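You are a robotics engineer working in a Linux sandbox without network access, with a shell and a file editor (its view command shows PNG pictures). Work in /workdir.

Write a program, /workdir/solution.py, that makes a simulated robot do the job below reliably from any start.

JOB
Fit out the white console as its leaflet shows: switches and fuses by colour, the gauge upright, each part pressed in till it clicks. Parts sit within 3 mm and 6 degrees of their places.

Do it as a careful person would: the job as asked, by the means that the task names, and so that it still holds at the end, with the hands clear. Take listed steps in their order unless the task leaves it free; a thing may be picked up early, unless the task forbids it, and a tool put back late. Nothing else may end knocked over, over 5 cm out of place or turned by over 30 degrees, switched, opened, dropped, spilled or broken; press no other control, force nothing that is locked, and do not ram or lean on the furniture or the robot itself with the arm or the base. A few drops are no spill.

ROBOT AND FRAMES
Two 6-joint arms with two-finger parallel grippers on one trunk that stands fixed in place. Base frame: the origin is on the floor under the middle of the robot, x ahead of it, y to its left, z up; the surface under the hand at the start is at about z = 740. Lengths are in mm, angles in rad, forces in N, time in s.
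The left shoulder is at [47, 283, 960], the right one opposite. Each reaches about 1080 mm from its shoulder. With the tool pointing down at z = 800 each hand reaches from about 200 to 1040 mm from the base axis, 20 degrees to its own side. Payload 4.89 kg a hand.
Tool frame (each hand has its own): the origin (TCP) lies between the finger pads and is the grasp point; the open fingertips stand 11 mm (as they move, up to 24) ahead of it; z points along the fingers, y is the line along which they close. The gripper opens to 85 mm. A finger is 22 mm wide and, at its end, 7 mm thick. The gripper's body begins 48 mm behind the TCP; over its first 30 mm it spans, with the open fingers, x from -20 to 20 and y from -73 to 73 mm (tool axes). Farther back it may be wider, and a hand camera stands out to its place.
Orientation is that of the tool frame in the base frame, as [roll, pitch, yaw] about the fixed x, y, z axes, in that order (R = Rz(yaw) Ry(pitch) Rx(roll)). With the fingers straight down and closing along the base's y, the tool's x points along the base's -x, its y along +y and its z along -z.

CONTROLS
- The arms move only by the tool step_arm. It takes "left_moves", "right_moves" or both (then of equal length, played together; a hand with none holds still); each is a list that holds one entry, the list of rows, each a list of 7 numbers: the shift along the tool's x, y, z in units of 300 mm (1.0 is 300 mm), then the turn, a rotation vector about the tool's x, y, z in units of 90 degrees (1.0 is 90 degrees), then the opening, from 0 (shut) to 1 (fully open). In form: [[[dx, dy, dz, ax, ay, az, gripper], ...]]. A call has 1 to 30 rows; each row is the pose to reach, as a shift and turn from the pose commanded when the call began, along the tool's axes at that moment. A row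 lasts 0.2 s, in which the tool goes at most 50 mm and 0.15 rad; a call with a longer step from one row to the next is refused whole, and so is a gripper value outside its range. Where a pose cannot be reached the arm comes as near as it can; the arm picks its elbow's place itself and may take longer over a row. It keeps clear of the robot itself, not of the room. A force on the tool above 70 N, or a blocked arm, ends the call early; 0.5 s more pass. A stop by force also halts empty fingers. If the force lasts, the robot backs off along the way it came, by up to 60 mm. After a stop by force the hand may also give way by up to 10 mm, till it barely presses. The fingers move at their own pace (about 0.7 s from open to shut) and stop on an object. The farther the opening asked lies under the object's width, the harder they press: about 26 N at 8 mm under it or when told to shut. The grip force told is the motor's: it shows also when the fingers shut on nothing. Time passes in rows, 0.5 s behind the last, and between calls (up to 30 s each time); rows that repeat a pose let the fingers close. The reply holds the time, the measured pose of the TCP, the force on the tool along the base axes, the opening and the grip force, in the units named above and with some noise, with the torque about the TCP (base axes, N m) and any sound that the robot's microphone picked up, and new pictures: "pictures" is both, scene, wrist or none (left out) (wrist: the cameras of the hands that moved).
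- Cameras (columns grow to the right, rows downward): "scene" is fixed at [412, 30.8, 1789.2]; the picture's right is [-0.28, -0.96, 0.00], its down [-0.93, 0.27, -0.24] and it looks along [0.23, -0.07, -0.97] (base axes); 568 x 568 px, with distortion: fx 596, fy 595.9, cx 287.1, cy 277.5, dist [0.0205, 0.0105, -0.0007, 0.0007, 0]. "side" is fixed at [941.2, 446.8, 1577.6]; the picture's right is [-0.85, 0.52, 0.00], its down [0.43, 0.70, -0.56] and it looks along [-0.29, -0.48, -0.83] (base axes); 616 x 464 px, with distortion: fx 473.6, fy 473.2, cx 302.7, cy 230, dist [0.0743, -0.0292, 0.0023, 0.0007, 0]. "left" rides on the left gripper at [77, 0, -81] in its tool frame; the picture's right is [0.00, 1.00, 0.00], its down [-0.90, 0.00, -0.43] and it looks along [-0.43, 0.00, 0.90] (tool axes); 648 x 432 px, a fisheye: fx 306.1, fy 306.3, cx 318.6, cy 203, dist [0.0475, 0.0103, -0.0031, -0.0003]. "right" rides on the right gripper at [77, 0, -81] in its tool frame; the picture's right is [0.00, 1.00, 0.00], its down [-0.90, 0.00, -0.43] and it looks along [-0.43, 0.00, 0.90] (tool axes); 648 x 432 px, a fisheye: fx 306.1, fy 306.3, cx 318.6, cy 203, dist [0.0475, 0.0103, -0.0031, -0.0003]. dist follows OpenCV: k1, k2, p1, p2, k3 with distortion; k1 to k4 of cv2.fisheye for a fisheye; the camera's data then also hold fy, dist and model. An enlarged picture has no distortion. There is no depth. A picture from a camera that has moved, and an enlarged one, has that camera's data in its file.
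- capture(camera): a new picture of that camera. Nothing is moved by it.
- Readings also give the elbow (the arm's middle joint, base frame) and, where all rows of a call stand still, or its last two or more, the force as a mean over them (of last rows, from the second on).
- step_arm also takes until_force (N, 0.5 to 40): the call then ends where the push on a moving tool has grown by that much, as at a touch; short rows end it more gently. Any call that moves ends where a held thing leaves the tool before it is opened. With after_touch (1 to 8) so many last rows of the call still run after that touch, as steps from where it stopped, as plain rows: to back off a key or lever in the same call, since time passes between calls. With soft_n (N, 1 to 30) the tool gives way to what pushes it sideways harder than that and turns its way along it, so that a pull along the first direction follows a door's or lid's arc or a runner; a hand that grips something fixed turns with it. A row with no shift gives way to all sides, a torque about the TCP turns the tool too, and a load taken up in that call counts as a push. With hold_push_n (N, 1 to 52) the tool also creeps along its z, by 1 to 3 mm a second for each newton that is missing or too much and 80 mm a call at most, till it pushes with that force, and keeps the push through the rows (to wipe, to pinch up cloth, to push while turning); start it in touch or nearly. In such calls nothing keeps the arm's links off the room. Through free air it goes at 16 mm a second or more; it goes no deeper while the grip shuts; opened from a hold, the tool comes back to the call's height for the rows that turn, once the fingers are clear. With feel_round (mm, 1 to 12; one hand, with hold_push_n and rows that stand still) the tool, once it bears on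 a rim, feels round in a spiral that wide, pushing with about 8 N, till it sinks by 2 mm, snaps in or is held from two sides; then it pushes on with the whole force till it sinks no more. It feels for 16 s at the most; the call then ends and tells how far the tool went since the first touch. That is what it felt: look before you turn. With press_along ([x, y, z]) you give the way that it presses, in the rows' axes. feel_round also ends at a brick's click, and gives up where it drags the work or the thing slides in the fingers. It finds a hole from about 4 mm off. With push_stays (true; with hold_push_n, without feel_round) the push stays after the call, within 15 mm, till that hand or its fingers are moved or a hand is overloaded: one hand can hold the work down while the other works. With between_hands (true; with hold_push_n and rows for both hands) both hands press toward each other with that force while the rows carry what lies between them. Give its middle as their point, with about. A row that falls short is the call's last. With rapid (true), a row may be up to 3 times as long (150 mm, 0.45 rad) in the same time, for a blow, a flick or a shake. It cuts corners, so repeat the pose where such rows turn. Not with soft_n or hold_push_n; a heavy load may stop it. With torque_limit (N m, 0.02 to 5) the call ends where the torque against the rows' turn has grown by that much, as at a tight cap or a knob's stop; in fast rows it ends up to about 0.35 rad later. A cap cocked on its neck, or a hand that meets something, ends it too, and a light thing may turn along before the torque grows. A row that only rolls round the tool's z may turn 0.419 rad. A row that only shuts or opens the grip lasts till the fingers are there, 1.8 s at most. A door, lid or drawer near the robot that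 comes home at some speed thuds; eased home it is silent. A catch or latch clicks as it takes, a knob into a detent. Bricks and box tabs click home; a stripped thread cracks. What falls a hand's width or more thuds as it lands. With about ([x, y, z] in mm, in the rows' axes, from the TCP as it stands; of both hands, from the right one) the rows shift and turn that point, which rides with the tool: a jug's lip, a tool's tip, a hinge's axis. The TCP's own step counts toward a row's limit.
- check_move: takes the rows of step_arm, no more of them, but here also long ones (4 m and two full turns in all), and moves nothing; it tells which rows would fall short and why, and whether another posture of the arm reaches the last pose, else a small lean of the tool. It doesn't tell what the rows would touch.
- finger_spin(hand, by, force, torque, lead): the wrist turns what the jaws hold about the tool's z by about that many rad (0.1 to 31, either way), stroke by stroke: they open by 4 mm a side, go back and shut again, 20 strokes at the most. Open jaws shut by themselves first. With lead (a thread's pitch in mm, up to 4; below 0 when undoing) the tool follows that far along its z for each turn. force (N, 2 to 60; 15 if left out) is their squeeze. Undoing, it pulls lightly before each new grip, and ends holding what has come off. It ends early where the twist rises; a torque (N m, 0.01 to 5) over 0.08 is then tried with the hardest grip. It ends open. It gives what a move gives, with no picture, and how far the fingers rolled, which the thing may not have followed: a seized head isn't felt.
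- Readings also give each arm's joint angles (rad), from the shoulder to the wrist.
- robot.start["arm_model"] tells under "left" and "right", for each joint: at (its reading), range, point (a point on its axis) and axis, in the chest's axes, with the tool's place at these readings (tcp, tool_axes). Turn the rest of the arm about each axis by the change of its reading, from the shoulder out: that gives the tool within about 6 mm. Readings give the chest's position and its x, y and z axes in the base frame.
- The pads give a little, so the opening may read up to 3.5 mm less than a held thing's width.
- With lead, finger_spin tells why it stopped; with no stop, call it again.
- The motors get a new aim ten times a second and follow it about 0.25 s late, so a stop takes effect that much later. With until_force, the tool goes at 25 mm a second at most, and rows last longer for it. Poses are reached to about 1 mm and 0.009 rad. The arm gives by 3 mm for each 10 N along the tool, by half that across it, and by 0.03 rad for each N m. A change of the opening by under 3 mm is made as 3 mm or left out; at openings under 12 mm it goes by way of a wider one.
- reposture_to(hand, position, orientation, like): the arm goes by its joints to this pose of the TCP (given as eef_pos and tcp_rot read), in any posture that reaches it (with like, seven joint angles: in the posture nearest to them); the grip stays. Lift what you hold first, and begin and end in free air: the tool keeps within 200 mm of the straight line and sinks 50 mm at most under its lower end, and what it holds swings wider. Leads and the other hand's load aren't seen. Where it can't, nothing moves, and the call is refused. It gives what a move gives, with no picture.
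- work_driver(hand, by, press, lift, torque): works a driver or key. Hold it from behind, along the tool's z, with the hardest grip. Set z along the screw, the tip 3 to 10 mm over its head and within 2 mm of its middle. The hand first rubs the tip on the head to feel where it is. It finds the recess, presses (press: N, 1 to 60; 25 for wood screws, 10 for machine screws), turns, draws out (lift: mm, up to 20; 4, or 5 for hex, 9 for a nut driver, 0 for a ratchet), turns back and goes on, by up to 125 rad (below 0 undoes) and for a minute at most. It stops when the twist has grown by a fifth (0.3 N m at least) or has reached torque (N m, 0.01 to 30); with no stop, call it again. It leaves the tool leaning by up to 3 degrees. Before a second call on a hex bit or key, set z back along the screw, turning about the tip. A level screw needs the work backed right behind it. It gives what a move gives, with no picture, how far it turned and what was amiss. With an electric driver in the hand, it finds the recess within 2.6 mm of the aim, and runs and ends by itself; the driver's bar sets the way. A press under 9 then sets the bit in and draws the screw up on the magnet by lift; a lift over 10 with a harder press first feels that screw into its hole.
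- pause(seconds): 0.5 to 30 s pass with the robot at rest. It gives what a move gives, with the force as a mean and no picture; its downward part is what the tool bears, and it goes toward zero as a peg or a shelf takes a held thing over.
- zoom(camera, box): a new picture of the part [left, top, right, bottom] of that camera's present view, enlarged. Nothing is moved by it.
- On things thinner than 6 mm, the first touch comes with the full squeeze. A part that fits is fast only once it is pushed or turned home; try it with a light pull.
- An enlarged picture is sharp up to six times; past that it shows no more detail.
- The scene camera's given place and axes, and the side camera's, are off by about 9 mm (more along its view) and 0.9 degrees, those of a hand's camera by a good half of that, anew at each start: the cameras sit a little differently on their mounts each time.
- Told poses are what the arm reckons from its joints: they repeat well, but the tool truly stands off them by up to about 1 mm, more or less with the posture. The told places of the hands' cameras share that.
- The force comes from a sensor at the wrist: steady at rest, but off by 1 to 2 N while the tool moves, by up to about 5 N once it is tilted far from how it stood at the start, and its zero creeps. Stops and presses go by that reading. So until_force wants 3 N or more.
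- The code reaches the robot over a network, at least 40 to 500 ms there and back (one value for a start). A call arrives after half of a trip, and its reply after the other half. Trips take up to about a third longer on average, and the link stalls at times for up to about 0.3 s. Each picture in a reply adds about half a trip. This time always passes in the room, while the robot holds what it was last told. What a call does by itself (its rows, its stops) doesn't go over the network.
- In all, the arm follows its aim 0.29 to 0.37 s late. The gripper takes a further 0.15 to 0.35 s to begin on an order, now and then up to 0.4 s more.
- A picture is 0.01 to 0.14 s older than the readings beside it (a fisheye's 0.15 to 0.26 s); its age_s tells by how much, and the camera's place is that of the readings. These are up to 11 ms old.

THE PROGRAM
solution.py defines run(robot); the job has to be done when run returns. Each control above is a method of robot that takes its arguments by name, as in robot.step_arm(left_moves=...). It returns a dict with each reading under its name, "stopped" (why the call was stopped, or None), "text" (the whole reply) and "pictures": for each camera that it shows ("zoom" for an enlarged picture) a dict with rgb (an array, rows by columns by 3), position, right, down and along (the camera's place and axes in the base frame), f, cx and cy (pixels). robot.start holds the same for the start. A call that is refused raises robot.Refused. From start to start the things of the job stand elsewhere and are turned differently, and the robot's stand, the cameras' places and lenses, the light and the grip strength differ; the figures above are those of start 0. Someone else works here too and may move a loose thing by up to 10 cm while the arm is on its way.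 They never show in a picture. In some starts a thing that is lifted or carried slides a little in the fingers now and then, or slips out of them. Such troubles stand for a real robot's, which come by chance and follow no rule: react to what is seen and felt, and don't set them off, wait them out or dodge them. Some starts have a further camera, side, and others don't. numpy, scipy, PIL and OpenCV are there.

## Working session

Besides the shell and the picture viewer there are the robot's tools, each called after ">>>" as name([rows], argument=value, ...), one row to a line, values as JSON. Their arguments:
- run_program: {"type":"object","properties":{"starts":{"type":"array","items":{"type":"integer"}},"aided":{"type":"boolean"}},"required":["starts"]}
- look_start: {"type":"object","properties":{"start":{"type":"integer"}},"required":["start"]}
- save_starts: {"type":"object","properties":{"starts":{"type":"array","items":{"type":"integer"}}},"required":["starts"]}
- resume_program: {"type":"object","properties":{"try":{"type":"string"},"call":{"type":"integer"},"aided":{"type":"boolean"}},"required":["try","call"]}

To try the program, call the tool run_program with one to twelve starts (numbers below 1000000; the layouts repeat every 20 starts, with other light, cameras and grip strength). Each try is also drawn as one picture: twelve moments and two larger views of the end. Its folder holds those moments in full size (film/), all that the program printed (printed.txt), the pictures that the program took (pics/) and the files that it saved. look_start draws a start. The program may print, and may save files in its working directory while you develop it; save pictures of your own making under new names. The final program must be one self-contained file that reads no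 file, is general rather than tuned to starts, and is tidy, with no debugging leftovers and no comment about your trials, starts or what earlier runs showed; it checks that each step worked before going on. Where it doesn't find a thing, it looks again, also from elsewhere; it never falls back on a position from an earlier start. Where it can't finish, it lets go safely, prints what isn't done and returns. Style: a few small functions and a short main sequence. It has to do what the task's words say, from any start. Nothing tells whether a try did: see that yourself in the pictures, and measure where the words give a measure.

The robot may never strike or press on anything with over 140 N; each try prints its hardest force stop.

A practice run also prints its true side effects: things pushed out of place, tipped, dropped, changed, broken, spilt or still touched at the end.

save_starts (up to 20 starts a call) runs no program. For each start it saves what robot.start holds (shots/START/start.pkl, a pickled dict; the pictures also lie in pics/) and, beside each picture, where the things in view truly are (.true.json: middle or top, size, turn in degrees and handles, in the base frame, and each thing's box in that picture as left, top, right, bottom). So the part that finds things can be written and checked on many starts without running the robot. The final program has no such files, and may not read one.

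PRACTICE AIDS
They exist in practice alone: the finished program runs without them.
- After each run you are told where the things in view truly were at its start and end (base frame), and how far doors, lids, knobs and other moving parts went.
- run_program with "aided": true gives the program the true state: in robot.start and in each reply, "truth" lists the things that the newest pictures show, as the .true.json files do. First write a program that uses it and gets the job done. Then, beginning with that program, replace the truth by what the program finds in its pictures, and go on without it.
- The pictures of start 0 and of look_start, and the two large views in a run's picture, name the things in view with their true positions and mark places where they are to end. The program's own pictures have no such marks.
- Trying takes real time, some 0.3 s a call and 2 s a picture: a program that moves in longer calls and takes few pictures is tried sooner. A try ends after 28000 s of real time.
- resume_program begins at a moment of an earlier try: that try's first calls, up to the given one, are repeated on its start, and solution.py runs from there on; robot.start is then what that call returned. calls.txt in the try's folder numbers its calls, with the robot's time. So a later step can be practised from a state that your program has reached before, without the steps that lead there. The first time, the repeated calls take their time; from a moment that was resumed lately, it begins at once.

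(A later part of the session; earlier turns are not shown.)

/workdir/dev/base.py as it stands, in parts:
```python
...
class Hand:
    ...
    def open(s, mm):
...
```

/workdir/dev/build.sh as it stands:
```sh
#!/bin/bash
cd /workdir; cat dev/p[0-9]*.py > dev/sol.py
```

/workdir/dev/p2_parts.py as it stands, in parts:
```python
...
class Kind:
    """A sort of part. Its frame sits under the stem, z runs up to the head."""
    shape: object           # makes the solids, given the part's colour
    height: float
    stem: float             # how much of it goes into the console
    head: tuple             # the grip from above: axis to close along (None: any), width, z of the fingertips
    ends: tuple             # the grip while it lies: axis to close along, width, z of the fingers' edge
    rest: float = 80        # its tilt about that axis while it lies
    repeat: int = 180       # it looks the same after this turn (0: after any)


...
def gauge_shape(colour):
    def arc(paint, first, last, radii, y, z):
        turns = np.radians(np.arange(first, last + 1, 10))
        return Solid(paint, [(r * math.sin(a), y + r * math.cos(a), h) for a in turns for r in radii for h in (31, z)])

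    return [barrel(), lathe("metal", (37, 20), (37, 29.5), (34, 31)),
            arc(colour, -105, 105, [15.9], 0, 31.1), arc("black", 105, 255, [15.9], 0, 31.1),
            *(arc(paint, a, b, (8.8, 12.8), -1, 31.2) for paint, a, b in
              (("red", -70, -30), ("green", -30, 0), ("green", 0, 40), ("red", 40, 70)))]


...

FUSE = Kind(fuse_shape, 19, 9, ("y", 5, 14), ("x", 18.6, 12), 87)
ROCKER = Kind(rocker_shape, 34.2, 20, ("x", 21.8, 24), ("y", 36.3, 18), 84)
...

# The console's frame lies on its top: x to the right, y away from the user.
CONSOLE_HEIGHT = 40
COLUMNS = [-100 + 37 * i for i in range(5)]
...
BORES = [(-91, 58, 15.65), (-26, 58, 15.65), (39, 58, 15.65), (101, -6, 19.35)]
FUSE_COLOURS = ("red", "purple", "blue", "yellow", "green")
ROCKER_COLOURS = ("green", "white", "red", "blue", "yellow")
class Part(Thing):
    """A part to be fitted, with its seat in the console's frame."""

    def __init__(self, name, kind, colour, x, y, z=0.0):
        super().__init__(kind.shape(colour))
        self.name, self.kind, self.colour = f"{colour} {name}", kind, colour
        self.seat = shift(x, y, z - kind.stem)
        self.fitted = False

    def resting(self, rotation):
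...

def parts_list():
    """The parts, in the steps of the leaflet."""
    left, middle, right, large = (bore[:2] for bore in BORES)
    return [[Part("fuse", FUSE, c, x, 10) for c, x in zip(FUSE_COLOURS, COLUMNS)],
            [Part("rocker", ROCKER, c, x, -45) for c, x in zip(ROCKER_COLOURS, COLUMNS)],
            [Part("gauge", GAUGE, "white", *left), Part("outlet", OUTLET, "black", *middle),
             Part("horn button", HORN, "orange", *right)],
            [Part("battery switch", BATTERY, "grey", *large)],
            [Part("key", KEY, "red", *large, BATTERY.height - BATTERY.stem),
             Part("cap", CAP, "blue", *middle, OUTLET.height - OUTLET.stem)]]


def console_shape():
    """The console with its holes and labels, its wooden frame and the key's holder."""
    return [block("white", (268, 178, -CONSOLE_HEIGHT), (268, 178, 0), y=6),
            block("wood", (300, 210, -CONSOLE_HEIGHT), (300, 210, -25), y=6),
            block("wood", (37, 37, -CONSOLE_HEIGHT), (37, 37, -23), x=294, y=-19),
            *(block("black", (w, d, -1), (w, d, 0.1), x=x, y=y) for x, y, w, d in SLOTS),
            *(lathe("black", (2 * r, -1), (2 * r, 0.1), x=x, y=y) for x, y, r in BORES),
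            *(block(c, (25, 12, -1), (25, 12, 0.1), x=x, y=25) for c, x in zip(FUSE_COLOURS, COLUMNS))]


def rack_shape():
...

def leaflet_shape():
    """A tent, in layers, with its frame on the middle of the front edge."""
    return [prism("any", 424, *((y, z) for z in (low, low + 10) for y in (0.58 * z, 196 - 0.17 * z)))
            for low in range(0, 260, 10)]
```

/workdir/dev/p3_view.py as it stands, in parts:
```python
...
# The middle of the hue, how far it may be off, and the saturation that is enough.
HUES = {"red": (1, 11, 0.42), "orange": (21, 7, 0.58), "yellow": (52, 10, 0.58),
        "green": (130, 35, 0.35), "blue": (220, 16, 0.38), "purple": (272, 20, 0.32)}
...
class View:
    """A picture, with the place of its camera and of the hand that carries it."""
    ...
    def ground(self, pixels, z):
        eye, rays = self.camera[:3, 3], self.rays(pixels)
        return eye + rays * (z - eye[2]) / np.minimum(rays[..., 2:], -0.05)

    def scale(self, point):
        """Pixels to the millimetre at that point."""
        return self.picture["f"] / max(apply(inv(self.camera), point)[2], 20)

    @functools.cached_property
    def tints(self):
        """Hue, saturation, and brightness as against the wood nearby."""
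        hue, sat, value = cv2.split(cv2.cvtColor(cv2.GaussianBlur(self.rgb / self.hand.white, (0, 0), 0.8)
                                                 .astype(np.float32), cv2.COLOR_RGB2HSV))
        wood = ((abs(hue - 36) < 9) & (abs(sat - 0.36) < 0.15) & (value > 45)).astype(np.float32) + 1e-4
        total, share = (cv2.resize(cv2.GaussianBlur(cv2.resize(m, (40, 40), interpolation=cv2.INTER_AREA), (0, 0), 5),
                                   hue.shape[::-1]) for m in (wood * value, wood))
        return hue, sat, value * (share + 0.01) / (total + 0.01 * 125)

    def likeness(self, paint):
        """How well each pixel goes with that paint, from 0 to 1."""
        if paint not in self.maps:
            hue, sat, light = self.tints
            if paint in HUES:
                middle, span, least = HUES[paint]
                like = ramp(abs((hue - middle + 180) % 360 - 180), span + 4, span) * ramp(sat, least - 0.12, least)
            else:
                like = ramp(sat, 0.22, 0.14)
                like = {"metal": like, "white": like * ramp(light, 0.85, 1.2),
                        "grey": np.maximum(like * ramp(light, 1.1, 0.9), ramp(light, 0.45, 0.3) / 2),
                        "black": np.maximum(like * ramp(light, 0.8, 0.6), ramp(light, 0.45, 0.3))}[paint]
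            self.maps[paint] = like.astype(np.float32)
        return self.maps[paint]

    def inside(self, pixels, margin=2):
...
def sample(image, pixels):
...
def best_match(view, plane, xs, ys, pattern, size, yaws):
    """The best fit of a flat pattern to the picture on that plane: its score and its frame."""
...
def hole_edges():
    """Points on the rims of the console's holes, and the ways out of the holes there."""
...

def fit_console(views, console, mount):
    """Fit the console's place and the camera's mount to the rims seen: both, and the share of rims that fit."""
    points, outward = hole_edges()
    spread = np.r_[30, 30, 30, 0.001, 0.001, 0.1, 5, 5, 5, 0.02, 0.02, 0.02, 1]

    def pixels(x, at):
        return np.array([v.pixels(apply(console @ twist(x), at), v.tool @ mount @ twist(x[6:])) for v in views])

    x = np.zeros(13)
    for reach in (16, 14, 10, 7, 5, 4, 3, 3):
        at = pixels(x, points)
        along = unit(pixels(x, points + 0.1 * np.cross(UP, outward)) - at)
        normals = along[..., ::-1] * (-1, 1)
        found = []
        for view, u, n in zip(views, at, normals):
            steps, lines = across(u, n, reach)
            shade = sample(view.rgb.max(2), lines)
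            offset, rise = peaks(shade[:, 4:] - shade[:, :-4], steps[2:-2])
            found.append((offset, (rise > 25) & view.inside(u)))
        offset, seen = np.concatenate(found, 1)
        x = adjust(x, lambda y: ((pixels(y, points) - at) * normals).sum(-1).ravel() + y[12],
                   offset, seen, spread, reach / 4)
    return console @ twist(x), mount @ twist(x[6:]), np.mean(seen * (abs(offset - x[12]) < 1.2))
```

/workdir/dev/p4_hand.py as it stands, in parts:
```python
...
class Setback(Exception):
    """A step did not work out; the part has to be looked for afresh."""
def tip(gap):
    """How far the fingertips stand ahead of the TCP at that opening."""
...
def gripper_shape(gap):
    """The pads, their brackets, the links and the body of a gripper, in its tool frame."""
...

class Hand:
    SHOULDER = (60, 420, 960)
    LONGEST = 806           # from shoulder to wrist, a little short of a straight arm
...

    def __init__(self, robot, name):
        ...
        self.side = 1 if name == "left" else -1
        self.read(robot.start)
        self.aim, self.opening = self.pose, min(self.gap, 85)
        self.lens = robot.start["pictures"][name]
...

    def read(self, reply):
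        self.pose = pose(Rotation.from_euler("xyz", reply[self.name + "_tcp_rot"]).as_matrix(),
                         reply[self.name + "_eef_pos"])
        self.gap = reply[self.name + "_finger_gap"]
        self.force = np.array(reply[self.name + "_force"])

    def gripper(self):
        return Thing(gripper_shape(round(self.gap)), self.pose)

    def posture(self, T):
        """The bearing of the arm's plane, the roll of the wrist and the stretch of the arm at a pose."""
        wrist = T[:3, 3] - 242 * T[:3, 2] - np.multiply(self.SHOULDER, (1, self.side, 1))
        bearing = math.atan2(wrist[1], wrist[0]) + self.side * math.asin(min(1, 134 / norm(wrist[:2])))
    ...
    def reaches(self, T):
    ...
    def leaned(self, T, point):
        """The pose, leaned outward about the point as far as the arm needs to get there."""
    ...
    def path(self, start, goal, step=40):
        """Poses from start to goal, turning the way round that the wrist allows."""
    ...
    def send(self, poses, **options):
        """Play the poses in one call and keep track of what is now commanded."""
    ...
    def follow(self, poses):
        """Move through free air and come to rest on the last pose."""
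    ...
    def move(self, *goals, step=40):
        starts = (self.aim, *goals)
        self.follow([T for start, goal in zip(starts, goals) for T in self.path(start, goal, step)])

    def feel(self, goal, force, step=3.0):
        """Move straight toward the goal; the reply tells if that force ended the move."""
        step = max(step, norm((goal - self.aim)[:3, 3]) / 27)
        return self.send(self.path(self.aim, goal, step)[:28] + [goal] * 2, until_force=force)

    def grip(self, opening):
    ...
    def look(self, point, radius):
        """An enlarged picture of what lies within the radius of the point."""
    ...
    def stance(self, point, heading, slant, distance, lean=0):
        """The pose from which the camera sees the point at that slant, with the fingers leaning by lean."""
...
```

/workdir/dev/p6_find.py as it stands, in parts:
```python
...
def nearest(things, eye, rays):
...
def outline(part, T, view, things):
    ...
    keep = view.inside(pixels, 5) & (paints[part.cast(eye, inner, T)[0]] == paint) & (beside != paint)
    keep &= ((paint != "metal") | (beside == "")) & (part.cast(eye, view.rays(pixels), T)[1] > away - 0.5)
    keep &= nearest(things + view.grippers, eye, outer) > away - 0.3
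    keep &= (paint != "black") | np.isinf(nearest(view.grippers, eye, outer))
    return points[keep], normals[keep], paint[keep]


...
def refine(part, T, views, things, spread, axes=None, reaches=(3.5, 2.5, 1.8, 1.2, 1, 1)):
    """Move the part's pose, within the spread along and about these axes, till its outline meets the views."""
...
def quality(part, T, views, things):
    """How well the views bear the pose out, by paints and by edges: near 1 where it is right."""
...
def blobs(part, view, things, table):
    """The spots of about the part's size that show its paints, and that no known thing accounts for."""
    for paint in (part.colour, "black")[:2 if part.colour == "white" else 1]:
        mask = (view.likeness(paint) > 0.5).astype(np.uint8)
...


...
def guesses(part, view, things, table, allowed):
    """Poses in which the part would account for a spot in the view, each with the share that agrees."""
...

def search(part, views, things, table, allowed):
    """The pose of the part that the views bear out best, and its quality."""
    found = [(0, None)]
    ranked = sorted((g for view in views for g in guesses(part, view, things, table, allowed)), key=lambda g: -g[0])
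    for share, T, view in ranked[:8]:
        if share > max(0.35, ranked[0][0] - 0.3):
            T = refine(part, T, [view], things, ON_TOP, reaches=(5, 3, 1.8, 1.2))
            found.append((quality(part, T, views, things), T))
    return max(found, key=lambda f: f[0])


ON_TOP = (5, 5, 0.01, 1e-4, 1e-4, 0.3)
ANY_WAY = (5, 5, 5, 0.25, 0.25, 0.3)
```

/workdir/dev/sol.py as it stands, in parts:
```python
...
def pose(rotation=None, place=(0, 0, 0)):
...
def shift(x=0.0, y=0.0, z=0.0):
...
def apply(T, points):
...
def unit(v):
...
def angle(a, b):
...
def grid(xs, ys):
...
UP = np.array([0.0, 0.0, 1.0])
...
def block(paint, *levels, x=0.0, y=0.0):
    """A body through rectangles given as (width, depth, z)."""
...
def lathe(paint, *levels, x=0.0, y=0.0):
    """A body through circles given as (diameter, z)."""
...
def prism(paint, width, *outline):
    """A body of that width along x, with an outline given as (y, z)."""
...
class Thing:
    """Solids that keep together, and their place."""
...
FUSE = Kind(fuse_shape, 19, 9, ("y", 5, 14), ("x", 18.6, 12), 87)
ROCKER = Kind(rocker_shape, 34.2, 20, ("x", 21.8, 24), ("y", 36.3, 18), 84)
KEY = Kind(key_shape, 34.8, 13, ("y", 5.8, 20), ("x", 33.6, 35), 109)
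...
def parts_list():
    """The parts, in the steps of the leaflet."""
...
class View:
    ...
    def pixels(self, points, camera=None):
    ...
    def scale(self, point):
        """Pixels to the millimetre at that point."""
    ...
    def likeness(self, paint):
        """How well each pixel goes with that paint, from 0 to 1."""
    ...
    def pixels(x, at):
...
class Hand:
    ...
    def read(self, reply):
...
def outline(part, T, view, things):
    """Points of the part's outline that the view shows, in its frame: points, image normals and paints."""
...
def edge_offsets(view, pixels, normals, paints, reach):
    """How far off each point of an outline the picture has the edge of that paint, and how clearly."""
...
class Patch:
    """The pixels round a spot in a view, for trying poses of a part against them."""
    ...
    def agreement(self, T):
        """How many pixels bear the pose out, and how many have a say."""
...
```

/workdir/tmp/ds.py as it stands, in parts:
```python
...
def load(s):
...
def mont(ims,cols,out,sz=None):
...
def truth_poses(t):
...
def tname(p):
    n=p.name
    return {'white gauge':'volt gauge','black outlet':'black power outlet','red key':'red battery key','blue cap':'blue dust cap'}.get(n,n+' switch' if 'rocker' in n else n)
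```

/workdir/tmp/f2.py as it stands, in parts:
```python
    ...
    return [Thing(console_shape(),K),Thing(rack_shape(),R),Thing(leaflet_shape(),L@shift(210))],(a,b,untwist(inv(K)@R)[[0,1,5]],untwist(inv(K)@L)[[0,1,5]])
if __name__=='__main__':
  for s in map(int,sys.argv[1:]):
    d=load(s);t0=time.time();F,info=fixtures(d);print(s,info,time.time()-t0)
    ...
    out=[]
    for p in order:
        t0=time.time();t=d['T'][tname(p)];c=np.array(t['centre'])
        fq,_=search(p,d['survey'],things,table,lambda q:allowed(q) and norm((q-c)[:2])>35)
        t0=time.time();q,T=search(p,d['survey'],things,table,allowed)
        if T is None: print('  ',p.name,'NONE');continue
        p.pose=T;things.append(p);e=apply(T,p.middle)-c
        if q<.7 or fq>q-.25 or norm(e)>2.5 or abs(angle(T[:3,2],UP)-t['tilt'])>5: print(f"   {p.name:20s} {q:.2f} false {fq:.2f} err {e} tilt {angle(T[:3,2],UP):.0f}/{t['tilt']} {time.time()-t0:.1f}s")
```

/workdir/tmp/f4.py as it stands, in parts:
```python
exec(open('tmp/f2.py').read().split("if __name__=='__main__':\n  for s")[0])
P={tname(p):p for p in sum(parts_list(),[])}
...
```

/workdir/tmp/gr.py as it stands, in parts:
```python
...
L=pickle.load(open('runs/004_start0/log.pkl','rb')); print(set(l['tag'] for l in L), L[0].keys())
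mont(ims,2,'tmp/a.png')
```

```bash
cd /workdir; python - <<'E'
s=open('dev/p6_find.py').read()
i=s.index('def search(part')
s=s[:i]+'''def search(part, views, things, table, allowed):
    """Poses of the part that one of the views bears out, the best first, each with its quality."""
    found = []
    ranked = sorted((g for view in views for g in guesses(part, view, things, table, allowed)), key=lambda g: -g[0])
    for share, T, view in ranked[:8]:
        if share > max(0.35, ranked[0][0] - 0.3):
            T = refine(part, T, [view], things, ON_TOP, reaches=(5, 3, 1.8, 1.2))
            found.append((quality(part, T, [view], things) * usual(part, T, table), T))
    return sorted(found, key=lambda f: -f[0])


def usual(part, T, table):
    """A little less than 1 for a pose that is seldom met."""
    odd = T[2, 2] < (-0.9 if part.kind in (FUSE, ROCKER, KEY) else 0.9)
    return 0.93 ** odd * 0.9 ** (apply(T, part.points)[:, 2].min() > table + 25)


def settle(part, poses, views, things, table):
    """Of these poses, the one that the views together bear out best, and its quality. It may lean on something."""
    found = [(0, None)]
    for T in poses:
        level = refine(part, T, views, things, ON_TOP)
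        free = refine(part, T, views, things, ANY_WAY, reaches=(5, 3.5, 2.5, 1.8, 1.2, 1))
        found.append((quality(part, level, views, things) * usual(part, level, table), level))
        if angle(free[2, :3], level[2, :3]) > 8 or abs(apply(free, part.middle) - apply(level, part.middle))[2] > 2.2:
            found.append((quality(part, free, views, things) * usual(part, free, table) - 0.04, free))
    return max(found, key=lambda f: f[0])


ON_TOP = (5, 5, 0.01, 1e-4, 1e-4, 0.3)
ANY_WAY = (5, 5, 5, 0.25, 0.25, 0.3)
'''
open('dev/p6_find.py','w').write(s)
s=open('tmp/f2.py').read()
i=s.index("    for p in order:")
s=s[:i]+'''    for p in order:
        t0=time.time();t=d['T'][tname(p)];c=np.array(t['centre'])
        G=search(p,d['survey'],things,table,allowed);t1=time.time()
        fq,fT=max([g for g in G if norm(apply(g[1],p.middle)-c)>20],key=lambda g:g[0],default=(0,np.eye(4)))
        q,T=G[0] if G else (0,np.eye(4))
        e=apply(T,p.middle)-c
        if q<.7 or fq>q-.25 or norm(e)>4 or abs(angle(T[:3,2],UP)-t['tilt'])>5: print(f"   {p.name:20s} {q:.2f} false {fq:.2f} {apply(inv(K)@fT,p.middle).round()} err {e} tilt {angle(T[:3,2],UP):.0f}/{t['tilt']} {t1-t0:.1f}s")
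        if G:p.pose=T;things.append(p)
    for p in order:
        t0=time.time();t=d['T'][tname(p)];c=np.array(t['centre'])
        V=[v for v in d['close'] if v.name==tname(p)];oth=[x for x in things if x is not p];table=V[0].hand.console[2,3]-40
        G=search(p,V,oth,table,allowed);q,T=settle(p,[g[1] for g in G[:4]],V,oth,table)
        if T is None: print('   CLOSE',p.name,'none');continue
        e=apply(T,p.middle)-c
        if q<.75 or norm(e)>2 or abs(angle(T[:3,2],UP)-t['tilt'])>3 or p.kind is FUSE and t['tilt']!=87: print(f"   CLOSE {p.name:20s} {q:.2f} err {e} tilt {angle(T[:3,2],UP):.0f}/{t['tilt']} roll {90-angle(T[:3,0],UP):.0f} {time.time()-t0:.1f}s")
'''
open('tmp/f2.py','w').write(s)
E
dev/build.sh; export OMP_NUM_THREADS=1; time (timeout 570 python -u tmp/f2.py 21 23 25 26 27 29 > tmp/o1.txt 2>&1 &  timeout 570 python -u tmp/f2.py 38 34 37 31 32 35 > tmp/o2.txt 2>&1; wait); cat tmp/o1.txt tmp/o2.txt
```

```text
21 (0.8592269420623779, 0.8779678344726562, array([-270.5,   82.5,    0. ]), array([-158.  ,  166.  ,    0.03])) 0.5519969463348389
   white gauge          0.69 false 0.50 [-180.  221.  -23.] err [ 1.23 -0.82  0.18] tilt 0/0 2.3s
   green fuse           0.93 false 0.00 [ -22. -630. -770.] err [ 0.39 -0.59 -3.27] tilt 87/76 0.4s
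   CLOSE white gauge          0.62 err [ 0.76 -0.51  0.8 ] tilt 0/0 roll -0 2.6s
   CLOSE green fuse           0.92 err [ 0.61 -0.04 -0.26] tilt 77/76 roll -12 0.6s
23 (0.7030044794082642, 0.8934794664382935, array([-317.  ,   72.  ,   -0.07]), array([-194.,  204.,    0.])) 0.5249927043914795
   white gauge          0.75 false 0.51 [296.  45. -24.] err [-0.08  0.6   0.8 ] tilt 0/0 2.6s
   yellow fuse          0.81 false 0.00 [ 138. -628. -771.] err [-0.21  2.37 -4.64] tilt 87/106 0.1s
   CLOSE blue fuse            0.96 err [ 0.72  1.05 -1.02] tilt 0/0 roll 0 1.1s
   CLOSE yellow fuse          0.91 err [0.16 0.52 0.82] tilt 103/106 roll -14 0.8s
25 (0.8434454798698425, 0.8920295238494873, array([-270.5,   81. ,   -0. ]), array([-148.  ,  178.  ,   -0.03])) 0.5389528274536133
   green fuse           0.91 false 0.00 [  32. -729. -770.] err [-0.    1.28 -4.62] tilt 87/93 0.2s
   CLOSE green fuse           0.92 err [-0.07  1.31 -0.91] tilt 95/93 roll 18 0.7s
26 (0.8396315574645996, 0.9141127467155457, array([-324.5 ,   49.5 ,   -0.03]), array([-220.,  196.,   -0.])) 0.6536977291107178
27 (0.8448950052261353, 0.8663265109062195, array([-270.5,   84. ,    0. ]), array([-62.  , 200.  ,  -0.03])) 0.599738597869873
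   white gauge          0.71 false 0.53 [-154.  325.  -22.] err [-0.75  0.85  1.36] tilt 0/0 4.4s
   CLOSE white gauge          0.73 err [-0.71  0.62  0.57] tilt 0/0 roll 0 3.5s
29 (0.7870619893074036, 0.9295395612716675, array([-272.,   81.,    0.]), array([-208.,  204.,    0.])) 0.6885607242584229
   green rocker         0.89 false 0.65 [-155.  -19.  -20.] err [-1.88  2.46 -0.46] tilt 84/86 1.2s
   red rocker           0.63 false 0.00 [ 136. -629. -762.] err [-0.03 -0.35 -0.27] tilt 0/0 0.7s
   red fuse             0.68 false 0.00 [ 136. -629. -770.] err [ 1.49  0.84 -2.22] tilt 87/73 0.2s
   CLOSE red fuse             0.92 err [ 0.76 -0.21 -0.76] tilt 73/73 roll -11 1.1s
   CLOSE blue fuse            0.97 err [ 0.32  0.52 -1.75] tilt 0/0 roll 0 1.3s
38 (0.7817174792289734, 0.8899051547050476, array([-272.,   81.,   -0.]), array([-64., 154.,  -0.])) 0.5538029670715332
   white gauge          0.48 false 0.48 [-161.  270.  -23.] err [188.9  383.83   2.85] tilt 80/0 3.1s
   purple fuse          0.53 false 0.00 [ -15. -729. -771.] err [-0.22  0.29  0.89] tilt 180/180 0.4s
   yellow fuse          0.90 false 0.00 [ -15. -729. -771.] err [-0.74  1.15 -2.45] tilt 87/107 0.4s
   CLOSE white gauge          0.71 err [0.05 0.22 0.9 ] tilt 0/0 roll -0 3.0s
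   CLOSE red fuse             0.98 err [ 0.33  0.13 -0.95] tilt 0/0 roll 0 1.1s
   CLOSE purple fuse          0.73 err [-0.01 -0.22  0.89] tilt 180/180 roll 0 1.0s
   CLOSE yellow fuse          0.92 err [ 0.38 -0.22 -0.71] tilt 95/107 roll -3 0.6s
34 (0.6272975206375122, 0.9117795825004578, array([-282.5 ,   63.  ,    0.03]), array([-210.  ,  208.  ,   -0.07])) 0.5560979843139648
   white gauge          0.59 false 0.38 [ 184. -133.  -25.] err [-0.12 -0.18  0.97] tilt 0/0 2.9s
   red fuse             0.89 false 0.32 [-67. -37.  10.] err [ 2.15  2.24 -2.47] tilt 87/106 1.1s
   yellow fuse          0.35 false 0.35 [-96. -43.   1.] err [-103.67 -225.9    18.95] tilt 0/0 0.7s
   CLOSE black outlet         0.85 err [ 1.93  0.87 -0.51] tilt 8/0 roll 7 1.5s
   CLOSE red fuse             0.92 err [ 0.33 -0.07  1.22] tilt 109/106 roll 1 0.9s
   CLOSE blue fuse            0.94 err [ 0.07 -0.33 -1.28] tilt 0/0 roll -0 1.0s
   CLOSE yellow fuse          0.97 err [ 0.42  0.01 -1.3 ] tilt 0/0 roll 0 1.1s
37 (0.7858535051345825, 0.8792571425437927, array([-293.  ,   91.5 ,   -0.07]), array([-170.,  176.,    0.])) 0.5932319164276123
   white gauge          0.67 false 0.33 [ -22. -187.  -24.] err [0.91 1.08 0.32] tilt 0/0 2.9s
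   yellow fuse          0.91 false 0.00 [ -15. -678. -771.] err [-0.64  0.25 -3.12] tilt 87/104 0.2s
   CLOSE white gauge          0.63 err [0.14 0.27 0.6 ] tilt 0/0 roll -0 2.8s
   CLOSE red fuse             0.98 err [ 0.63 -0.92 -1.72] tilt 0/0 roll 0 1.2s
   CLOSE yellow fuse          0.93 err [-0.56 -0.68 -0.83] tilt 89/104 roll 2 0.7s
31 (0.8712415099143982, 0.9169548749923706, array([-273.5,   79.5,   -0. ]), array([-230.  ,  186.  ,    0.03])) 0.6061456203460693
   CLOSE red fuse             0.96 err [ 0.63 -1.86  0.61] tilt 87/87 roll 0 0.9s
32 (0.8588570952415466, 0.8983354568481445, array([-272. ,   82.5,   -0. ]), array([-226.,  184.,   -0.])) 0.641493558883667
   blue fuse            0.60 false 0.00 [ -18. -679. -771.] err [1.29 1.71 0.87] tilt 180/180 0.2s
   CLOSE blue fuse            0.82 err [0.69 0.67 0.87] tilt 180/180 roll -0 0.7s
35 (0.8223583102226257, 0.8788232803344727, array([-272. ,   79.5,   -0. ]), array([-208.,  204.,   -0.])) 0.6432929039001465
   white gauge          0.64 false 0.38 [ 99. 157. -22.] err [-0.49 -1.52  0.64] tilt 0/0 6.6s
   CLOSE white gauge          0.69 err [ 0.08 -0.46  0.04] tilt 0/0 roll 0 3.1s
   CLOSE black outlet         0.88 err [ 1.99  0.54 -1.82] tilt 10/0 roll 8 2.4s
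real	3m30.351s
user	6m51.332s
sys	0m2.792s
```

```bash
cd /workdir; cat > tmp/f3.py <<'E'
exec(open('tmp/f2.py').read().split("if __name__=='__main__':\n  for s")[0])
P={p.name:p for p in sum(parts_list(),[])}
ims=[]
d=load(34);v=d['survey'][0];ims+=[v.rgb,np.dstack([v.likeness('yellow')*255]*3)]
u=v.pixels(d['T']['yellow fuse']['centre']).astype(int);print([t[u[1]-3:u[1]+3,u[0]] for t in v.tints])
def show(p,T,v,things=[]):
    pts,n,pa=outline(p,T,v,things);u=v.pixels(apply(T,pts));sc=v.scale(apply(T,p.middle));o,w=edge_offsets(v,u,n,pa,max(4,1.5*sc))
    c=v.pixels(apply(T,p.middle));R=p.radius*sc*1.2;k=324/R
    im=cv2.warpAffine(v.rgb,np.array([[k,0,324-k*c[0]],[0,k,324-k*c[1]]]),(648,648)).astype(np.uint8)
    for a,b,oo,ww in zip(u,n,o,w):
        q=lambda x:tuple(((x-c)*k+324).astype(int).tolist())
        cv2.line(im,q(a),q(a+b*oo),(0,255,255),1);cv2.circle(im,q(a),2,(int(255*(1-ww)),int(255*ww),0),-1)
    print(p.name,Patch(p,v,c,sc,things).agreement(T),quality(p,T,[v],things));return im
if __name__=='__main__':
  for s,vs in((38,lambda d:d['survey'][5]),(37,lambda d:[v for v in d['close'] if v.name=='volt gauge'][1])):
    d=load(s);v=vs(d);p=P['white gauge'];T=refine(p,truth_poses(d['T']['volt gauge'])[0],[v],[],ON_TOP);ims.append(show(p,T,v))
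  d=load(35);p=P['black outlet']
  for v in [v for v in d['close'] if v.name==tname(p)]:
    T=refine(p,truth_poses(d['T'][tname(p)])[0],[v],[],ON_TOP);ims.append(show(p,T,v))
  mont(ims,3,'tmp/a.png')
E
python tmp/f3.py
```

```text
[array([51.01, 52.39, 52.37, 52.11, 52.  , 51.88], dtype=float32), array([0.51, 0.48, 0.47, 0.47, 0.47, 0.48], dtype=float32), array([1.19, 1.36, 1.4 , 1.4 , 1.4 , 1.4 ], dtype=float32)]
white gauge (np.float32(562.15393), np.int64(770)) 0.6128342560452276
white gauge (np.float32(622.93646), np.int64(772)) 0.7170703621204397
black outlet (np.float32(694.5273), np.int64(737)) 0.8599193835855565
black outlet (np.float32(694.7282), np.int64(759)) 0.7868702223754893
```

View /workdir/tmp/a.png

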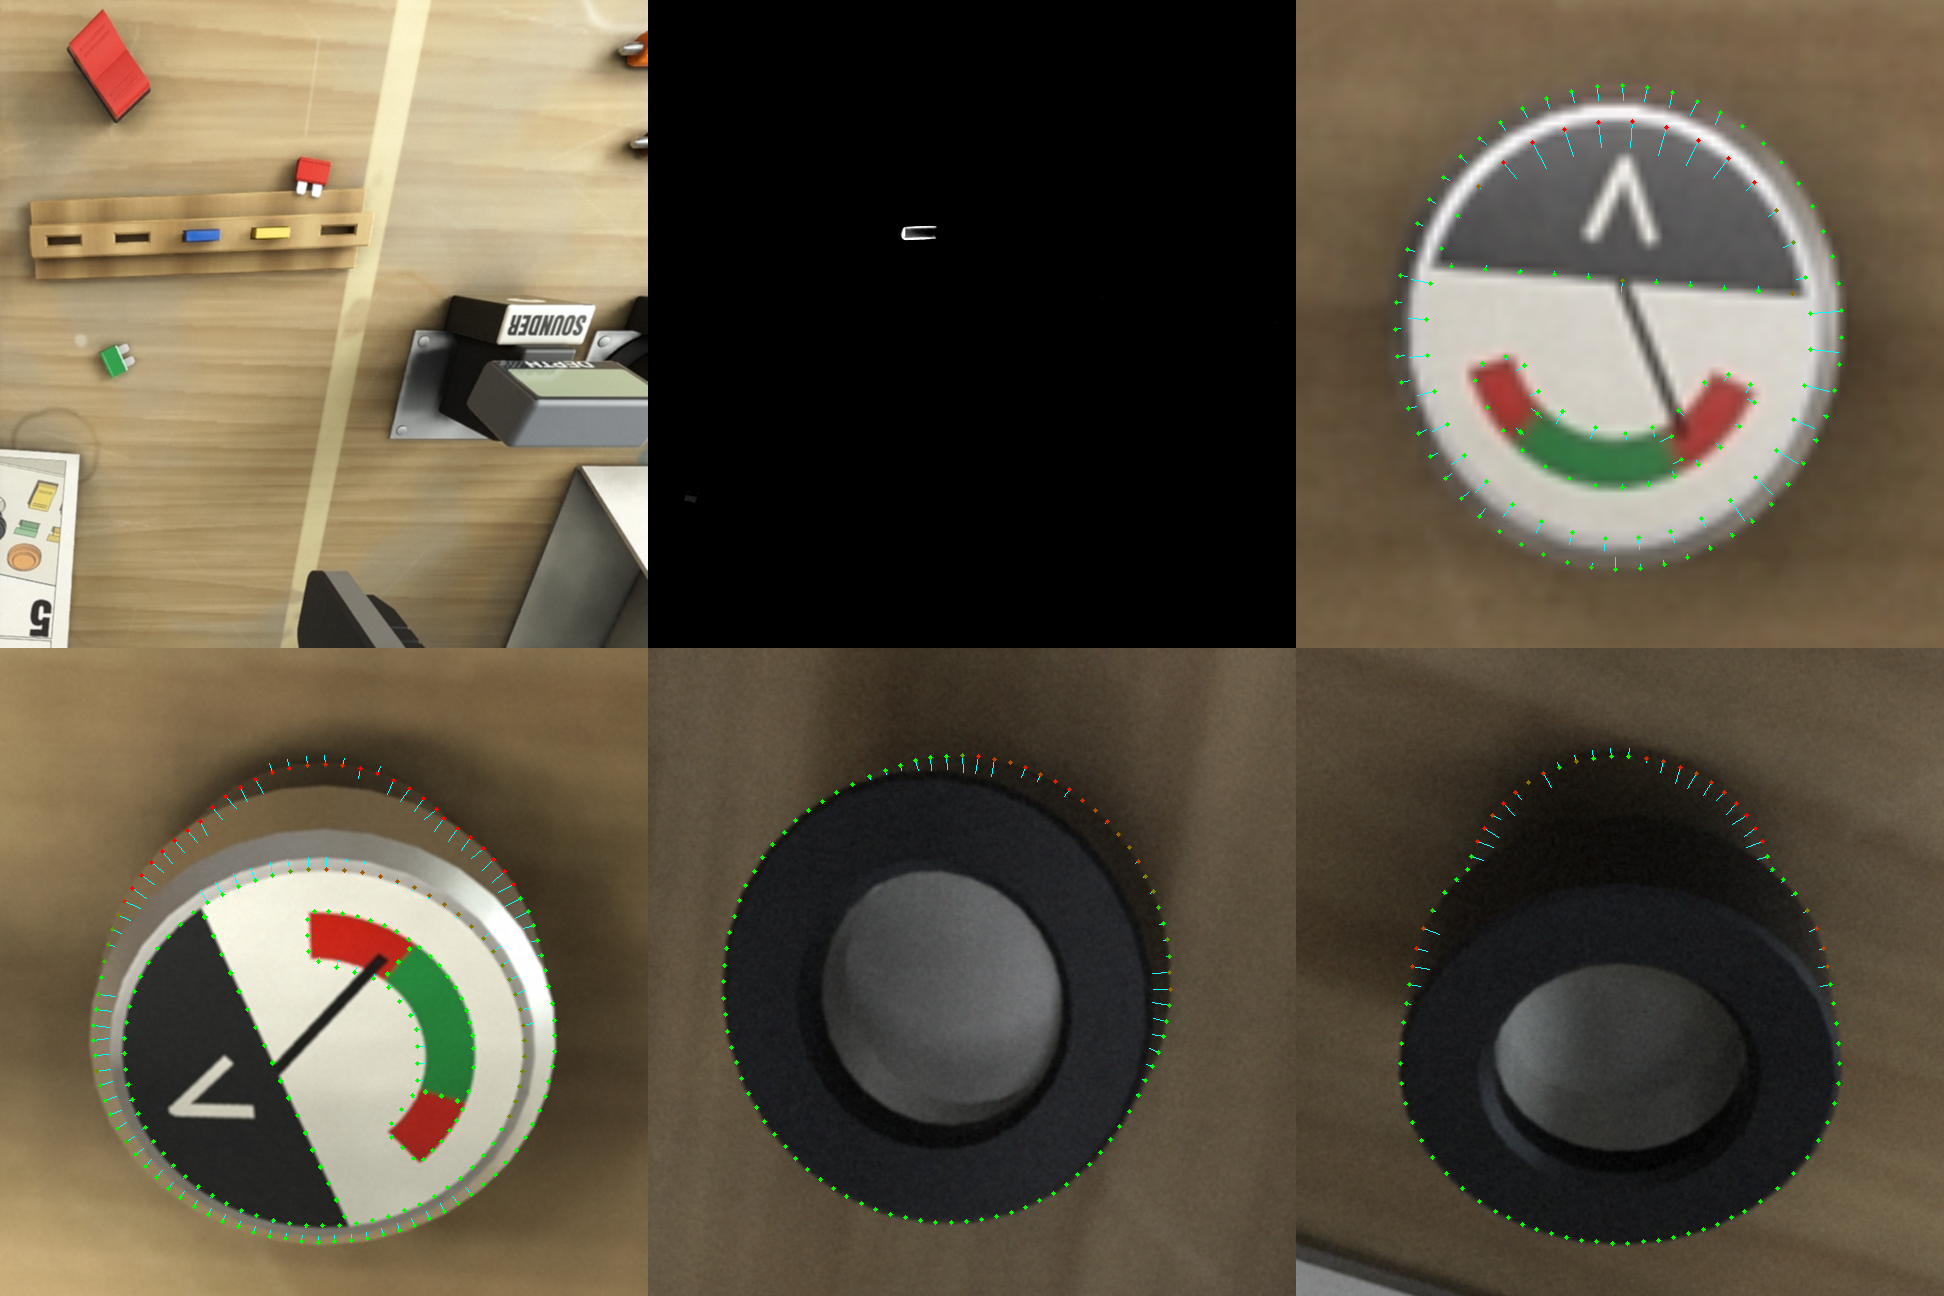

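```bash
cd /workdir
python - <<'E'
s=open('dev/p2_parts.py').read()
s=s.replace('lathe("metal", (37, 20), (37, 29.5), (34, 31))','lathe("chrome", (37, 20), (37, 29.5), (34, 31))').replace('arc("black", 105, 255','arc("grey", 105, 255')
s=s.replace('''    head: tuple             # the grip from above: axis to close along (None: any), width, z of the fingertips
    ends: tuple             # the grip while it lies: axis to close along, width, z of the fingers' edge
''','''    head: tuple             # the grip on its head, closing along y: width, z of the fingertips
    ends: tuple             # the grip while it lies: axis to close along, width, z of the fingers' edge
''')
i=s.index('FUSE = Kind');j=s.index("# The console's frame")
s=s[:i]+'''FUSE = Kind(fuse_shape, 19, 9, (5, 13.8), ("x", 18.6, 11.3), 87)
ROCKER = Kind(rocker_shape, 34.2, 20, (39, 24), ("y", 36.3, 17.5), 84)
KEY = Kind(key_shape, 34.8, 13, (5.8, 21), ("x", 33.6, 36), 109)
GAUGE = Kind(gauge_shape, 31, 20, (37, 22.5), ("x", 28.3, 17), repeat=360)
OUTLET = Kind(outlet_shape, 32, 20, (35.8, 23), ("x", 28.3, 17), repeat=0)
HORN = Kind(horn_shape, 35, 20, (34.8, 22.5), ("x", 28.3, 17), repeat=0)
BATTERY = Kind(battery_shape, 47, 22, (22, 35), ("x", 36.2, 19), repeat=0)
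CAP = Kind(cap_shape, 19.5, 8, (27, 10.5), ("x", 27, 16), repeat=0)

'''+s[j:]
s=s.replace('''    def __init__(self, name, kind, colour, x, y, z=0.0):
        super().__init__(kind.shape(colour))
        self.name, self.kind, self.colour = f"{colour} {name}", kind, colour
        self.seat = shift(x, y, z - kind.stem)
        self.fitted = False
''','''    def __init__(self, name, kind, colour, place=None, host=None):
        super().__init__(kind.shape(colour))
        self.name, self.kind, self.colour, self.host = f"{colour} {name}", kind, colour, host
        self.seat = (host.seat @ shift(z=host.kind.height) if host else shift(*place)) @ shift(z=-kind.stem)
        self.fitted = False

    @property
    def centre(self):
        return apply(self.pose, self.middle)

    @functools.cached_property
    def filling(self):
        """Points throughout its body."""
        spans = [np.linspace(a, b, int(14 * (b - a) / self.radius) + 2) for a, b in zip(self.points.min(0), self.points.max(0))]
        points = np.stack(np.meshgrid(*spans), -1).reshape(-1, 3)
        return points[np.any([(points @ s.planes[:, :3].T + s.planes[:, 3]).max(1) < 0.55 for s in self.solids], 0)]
''')
i=s.index('def parts_list');j=s.index('def console_shape')
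s=s[:i]+'''def leaflet_steps():
    """The parts, in the steps of the leaflet."""
    left, middle, right, large = (bore[:2] for bore in BORES)
    outlet, battery = Part("outlet", OUTLET, "black", middle), Part("battery switch", BATTERY, "grey", large)
    return [[Part("fuse", FUSE, colour, (x, 10)) for colour, x in zip(FUSE_COLOURS, COLUMNS)],
            [Part("rocker", ROCKER, colour, (x, -45)) for colour, x in zip(ROCKER_COLOURS, COLUMNS)],
            [Part("gauge", GAUGE, "white", left), outlet, Part("horn button", HORN, "orange", right)],
            [battery],
            [Part("key", KEY, "red", host=battery), Part("cap", CAP, "blue", host=outlet)]]


'''+s[j:]
s=s.replace('''    """The console with its holes and labels, its wooden frame and the key's holder."""''','''    """The console with its holes and labels, its frame, the key's holder and the next workplace's side."""''')
s=s.replace('''            *(block("black", (w, d, -1)''','''            block("any", (300, 400, -CONSOLE_HEIGHT), (300, 400, 100), x=-595, y=280),
            *(block("black", (w, d, -1)''')
s=s.replace('prism("any", 424,','prism("any", 432,')
open('dev/p2_parts.py','w').write(s)

s=open('dev/p3_view.py').read()
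s=s.replace('"yellow": (52, 10, 0.58)','"yellow": (53, 10, 0.49)')
s=s.replace('like = {"metal": like,','like = {"metal": like, "chrome": 0.85 + 0 * like,')
s=s.replace('''def fit_console(views, console, mount):
    """Fit the console's place and the camera's mount to the rims seen: both, and the share of rims that fit."""
    points, outward = hole_edges()
    spread = np.r_[30, 30, 30, 0.001, 0.001, 0.1, 5, 5, 5, 0.02, 0.02, 0.02, 1]
''','''def fit_console(views, console, mount, doubt):
    """Fit the console's place and the camera's mount to the rims seen: both, and the share of rims that fit."""
    points, outward = hole_edges()
    spread = np.r_[30, 30, doubt, 0.001, 0.001, 0.1, 5, 5, 5, 0.02, 0.02, 0.02, 1]
''')
open('dev/p3_view.py','w').write(s)

s=open('dev/p6_find.py').read()
s=s.replace('''    keep &= ((paint != "metal") | (beside == "")) & (part''','''    keep &= (paint != "chrome") & ((paint != "white") | (beside != "chrome"))
    keep &= ((paint != "metal") | (beside == "")) & (part''')
s=s.replace('''    keep &= nearest(things + view.grippers, eye, outer) > away - 0.3
''','''    keep &= np.minimum(*(nearest(things + view.grippers, eye, rays) for rays in (inner, outer))) > away - 1
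''')
s=s.replace('''usual(part, free, table) - 0.04, free))''','''usual(part, free, table) - (0.04 if part.kind is FUSE else 0.12), free))''')
s=s.replace('for paint in (part.colour, "black")[:2 if part.colour == "white" else 1]:','for paint in (part.colour, "black")[:2 if part.colour == "white" else 1]:')
open('dev/p6_find.py','w').write(s)

s=open('dev/p4_hand.py').read()
s=s.replace('''class Hand:
''','''@functools.cache
def gripper_points(gap):
    """Points all over a gripper, its camera and its wrist."""
    solids = gripper_shape(gap) + [block("black", (64, 54, -66), (64, 54, -135), x=80),
                                   block("black", (110, 110, -150), (130, 130, -300))]
    return np.concatenate([np.linspace(a, b, 12) for s in solids for a, b in itertools.combinations(s.points, 2)])


class Hand:
''')
s=s.replace('''        self.read(robot.start)
''','''        self.frame = np.eye(4)      # from what this arm reckons to the frame that both share
        self.load = self.hold = None    # the part in the fingers, and its pose in the tool frame
        self.read(robot.start)
''')
s=s.replace('''        self.pose = pose(Rotation.from_euler("xyz", reply[self.name + "_tcp_rot"]).as_matrix(),
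                         reply[self.name + "_eef_pos"])
''','''        self.pose = self.frame @ pose(Rotation.from_euler("xyz", reply[self.name + "_tcp_rot"]).as_matrix(),
                                      reply[self.name + "_eef_pos"])
''')
s=s.replace('''        self.force = np.array(reply[self.name + "_force"])
''','''        self.force = np.array(reply[self.name + "_force"])
        if self.load:
            self.load.pose = self.pose @ self.hold

    def tip_height(self):
        """The height of the lower fingertip, were the arm not giving way."""
        return apply(self.pose, (0, 0, tip(self.gap)))[2]
''')
s=s.replace('''        self.follow([T for start, goal in zip(starts, goals) for T in self.path(start, goal, step)])''','''        self.follow([T for start, goal in zip(starts, goals) for T in self.path(start, goal, step) + [goal]][:-1])''')
s=s.replace('''    def feel(self, goal, force, step=3.0):
        """Move straight toward the goal; the reply tells if that force ended the move."""
        step = max(step, norm((goal - self.aim)[:3, 3]) / 27)
        return self.send(self.path(self.aim, goal, step)[:28] + [goal] * 2, until_force=force)
''','''    def feel(self, goal, force, slow=0.0):
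        """Move straight to the goal, the last stretch slowly; the reply tells if that force ended the move."""
        way = goal[:3, 3] - self.aim[:3, 3]
        near = shift(*-unit(way) * min(slow, norm(way))) @ goal
        poses = self.path(self.aim, near, max(5, norm(way) / 14)) + self.path(near, goal, max(1.2, slow / 12))
        return self.send(poses + [goal] * 2, until_force=force)
''')
open('dev/p4_hand.py','w').write(s)
E
mv dev/p6_find.py dev/p35_find.py; rm dev/p5_cal.py
cat > dev/p5_bench.py <<'E'


# ---------------------------------------------------------------- the bench

class Heights:
    """How high the things stand over the table, each grown sideways by the margin."""
    CORNER = np.array([100, -1000])

    def __init__(self, things, floor, margin):
        self.map = np.full((2000, 1400), floor, np.float32)
        bodies = [apply(thing.pose, solid.points) for thing in things for solid in thing.solids]
        for points in sorted(bodies, key=lambda p: p[:, 2].max()):
            corners = ((points[:, :2] - self.CORNER) * 8).astype(np.int32)
            cv2.fillConvexPoly(self.map, cv2.convexHull(corners), max(floor, points[:, 2].max()), shift=3)
        self.map = cv2.dilate(self.map, np.ones((2 * margin + 1,) * 2))

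    def under(self, points):
        x, y = np.moveaxis(np.clip((points[..., :2] - self.CORNER).round().astype(int), 0, (1399, 1999)), -1, 0)
        return self.map[y, x]

    def clearance(self, T, points):
        points = apply(T, points)
        return (points[:, 2] - self.under(points)).min()


class Bench:
    """The hands, and what is known of the things on the table."""

    def __init__(self, robot):
        self.robot = robot
        self.hands = left, right = Hand(robot, "left"), Hand(robot, "right")
        left.other, right.other = right, left
        self.steps = leaflet_steps()
        self.parts = [part for step in self.steps for part in step]
        self.console = Thing(console_shape())
        self.rack, self.leaflet = Thing(rack_shape()), Thing(leaflet_shape())
        self.table = 740.0

    def things(self, but=None):
        return [t for t in (self.console, self.rack, self.leaflet, *self.parts) if t is not but and t.pose is not None]

    def within(self, point):
        x, y, _ = apply(inv(self.console.pose), point)
        return -445 < x < 540 and -370 < y < 350

    def travel(self, hand, goal):
        """Go up as far as the things on the way require, across, and down to the goal."""
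        heights = Heights(self.things(hand.load), self.table + 42, 8)
        points = np.concatenate([gripper_points(round(gap)) for gap in (hand.gap, hand.gap if hand.load else hand.opening)])
        if hand.load:
            points = np.concatenate([points, apply(hand.hold, hand.load.points)])
        level = max(T[2, 3] + 12 - heights.clearance(T, points) for T in [hand.aim] + hand.path(hand.aim, goal, 12))
        raised = [shift(z=level - T[2, 3]) @ T for T in (hand.aim, goal) if T[2, 3] < level]
        hand.move(*(T if hand.reaches(T) else hand.leaned(T, T[:3, 3]) for T in raised), goal)

    def park(self, hand):
        home = shift(430, 430 * hand.side, 1000) @ DOWN
        if norm((hand.aim - home)[:3, 3]) > 20:
            self.travel(hand, home)

    def free_spot(self):
        """The place in front of the console that lies farthest from all things."""
        heights = Heights(self.things(), self.table, 0)
        room = cv2.distanceTransform((heights.map < self.table + 1).astype(np.uint8), cv2.DIST_L2, 3)
        heights.map = room
        spots = apply(self.console.pose, grid(np.arange(-220, 221, 10.0), np.arange(-270, -159, 10.0))).reshape(-1, 3)
        worth = np.minimum(heights.under(spots), 90) - 0.12 * abs(spots[:, 1]) - 0.3 * abs(spots[:, 0] - 480)
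        return np.r_[spots[worth.argmax(), :2], self.table]


def locate_console(bench):
    """A rough place of the console, from the start pictures or else from a look round."""
    def match(picture):
        return best_match(View(picture), shift(z=bench.table + CONSOLE_HEIGHT), np.arange(300, 1100, 2.5),
                          np.arange(-600, 600, 2.5), console_pattern, 130, range(-135, -44, 3))

    score, console = max((match(bench.robot.start["pictures"][name]) for name in ("scene", "left", "right")),
                         key=lambda m: m[0])
    for hand in bench.hands:
        hand.move(shift(z=max(0, 1000 - hand.aim[2, 3])) @ hand.aim)
        bench.park(hand)
    for hand, x in itertools.product(bench.hands, (600, 750)):
        if score < 0.7:
            hand.move(hand.stance(np.array([x, 100 * hand.side, 780]), 0, 20, 400))
            score, console = match(bench.robot.capture(camera=hand.name)["pictures"][hand.name])
            bench.park(hand)
    if score < 0.7:
        raise Setback("the console is not to be seen")
    return console


def calibrate(hand, console):
    """Look at the console from four sides and touch it, to learn the camera's mount; gives the console's place."""
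    middle, views = console[:3, 3], []
    bearing = math.degrees(hand.posture(shift(*middle) @ DOWN)[0])
    for heading, slant, lean in ((0, 45, 25), (80, 22, 0), (165, 5, -15), (-80, 22, 0)):
        hand.move(hand.stance(middle, bearing + heading, slant, 205, lean))
        views.append(hand.look(middle, 150))
    span = np.arange(-190, 190, 2.0)
    _, console = best_match(views[1], console, span, span, console_pattern, 130, range(-4, 5))
    console, hand.mount, share = fit_console(views, console, hand.mount, 30)
    if share < 0.6:
        raise Setback(f"the {hand.name} camera does not see the console's holes clearly")
    plain = apply(console, grid(np.arange(65, 115, 5.0), np.arange(20, 45, 5.0)))
    shades = np.concatenate([sample(v.rgb, v.pixels(plain)).reshape(-1, 3) for v in views])
    shades = shades[np.argsort(shades.max(1))[:len(shades) // 2]]
    hand.white = np.median(shades / shades.mean(1, keepdims=True), 0)
    touch = shift(*apply(console, (-7, -10, tip(0)))) @ DOWN
    hand.opening = 0
    hand.move(shift(z=70) @ touch, shift(z=12) @ touch)
    if hand.feel(shift(z=-4) @ touch, 4, 9)["stopped"]:
        console[2, 3] = hand.tip_height()
        console, hand.mount, _ = fit_console(views, console, hand.mount, 0.01)
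    hand.move(shift(z=70) @ touch)
    return console


def rack_pattern(x, y):
    return (abs((x + 20) % 40 - 20) > 10.5) | (abs(y) > 3), (abs(x) < 98) & (abs(y) < 8)


def corner_pattern(x, y):
    return (x > 0) & (y > 0), (abs(y) < 20) & (x > -30)


def locate_fixtures(bench, view):
    """Find the fuse rack and the leaflet in a view of the table's left."""
    console = bench.console.pose
    score, rack = best_match(view, console @ shift(z=-20), np.arange(-560, -60, 1.0), np.arange(-200, 350, 1.0),
                             rack_pattern, 102, range(-30, 31, 2))
    bench.rack.pose = rack if score > 0.45 else bench.rack.pose
    score, corner = best_match(view, console @ shift(z=-CONSOLE_HEIGHT), np.arange(-450, 150, 2.0),
                               np.arange(-20, 400, 2.0), corner_pattern, 150, range(-8, 9, 2))
    bench.leaflet.pose = corner @ shift(210) if score > 0.6 else console @ shift(0, 140, -CONSOLE_HEIGHT)


def survey(bench, hands, aside=0):
    """Look over these hands' sides of the table and bring the places of the loose parts up to date."""
    views = []
    for hand in hands:
        bench.park(hand.other)
        hand.opening = 85
        for y in (150, -150):
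            spot = np.array([-220 * hand.side, y, -CONSOLE_HEIGHT])
            bench.travel(hand, hand.stance(apply(bench.console.pose, spot + (aside, 0, 0)), aside / 2, 13, 390))
            views += [hand.look(apply(bench.console.pose, spot + (x, 0, 0)), 190) for x in (-115, 115)]
            if hand.side > 0 and y > 0:
                locate_fixtures(bench, hand.look(apply(bench.console.pose, spot - (20, 40, 0)), 260))
    loose = [part for part in bench.parts if not part.fitted]
    for part in loose:
        if part.pose is not None and any(v.inside(v.pixels(part.centre), 30) for v in views):
            things = bench.things(part)
            if max(quality(part, refine(part, part.pose, [v], things, ON_TOP), [v], things) for v in views
                   if v.inside(v.pixels(part.centre), 30)) < 0.6:
                part.pose = None
    for part in sorted(loose, key=lambda p: (p.kind is FUSE, p.colour not in HUES, p.colour == "black", -p.radius)):
        if part.pose is None:
            found = search(part, views, bench.things(part), bench.table, bench.within)
            part.pose = found[0][1] if found and found[0][0] > 0.35 else None


def get_ready(bench):
    """Find the console, bring both arms into one frame, and look over the table."""
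    console = locate_console(bench)
    for hand in bench.hands:
        console = calibrate(hand, console)
        if bench.console.pose is None:
            bench.console.pose, bench.table = console, console[2, 3] - CONSOLE_HEIGHT
        hand.frame = bench.console.pose @ inv(console)
        hand.pose, hand.aim = hand.frame @ hand.pose, hand.frame @ hand.aim
        bench.park(hand)
    survey(bench, bench.hands[::-1])
E
sed -i 's/parts_list/leaflet_steps/g' tmp/f*.py; python - <<'E'
import json,glob,numpy as np
X=[]
for s in range(20):
    T={}
    for f in glob.glob(f'/workdir/shots/{s}/pics/*.true.json'):
        for t in json.load(open(f))['things']: T[t['name']]=t
    far=[(n,round(np.hypot(t['centre'][0]-60,t['centre'][1]-(420 if t['centre'][1]>0 else -420)))) for n,t in T.items()]
    print(s,[f for f in far if f[1]>900])
E
```

```text
0 []
1 []
2 []
3 []
4 []
5 []
6 []
7 []
8 []
9 []
10 []
11 [('red fuse', 921)]
12 []
13 []
14 []
15 [('blue fuse', 930), ('black power outlet', 910)]
16 []
17 []
18 []
19 []
```

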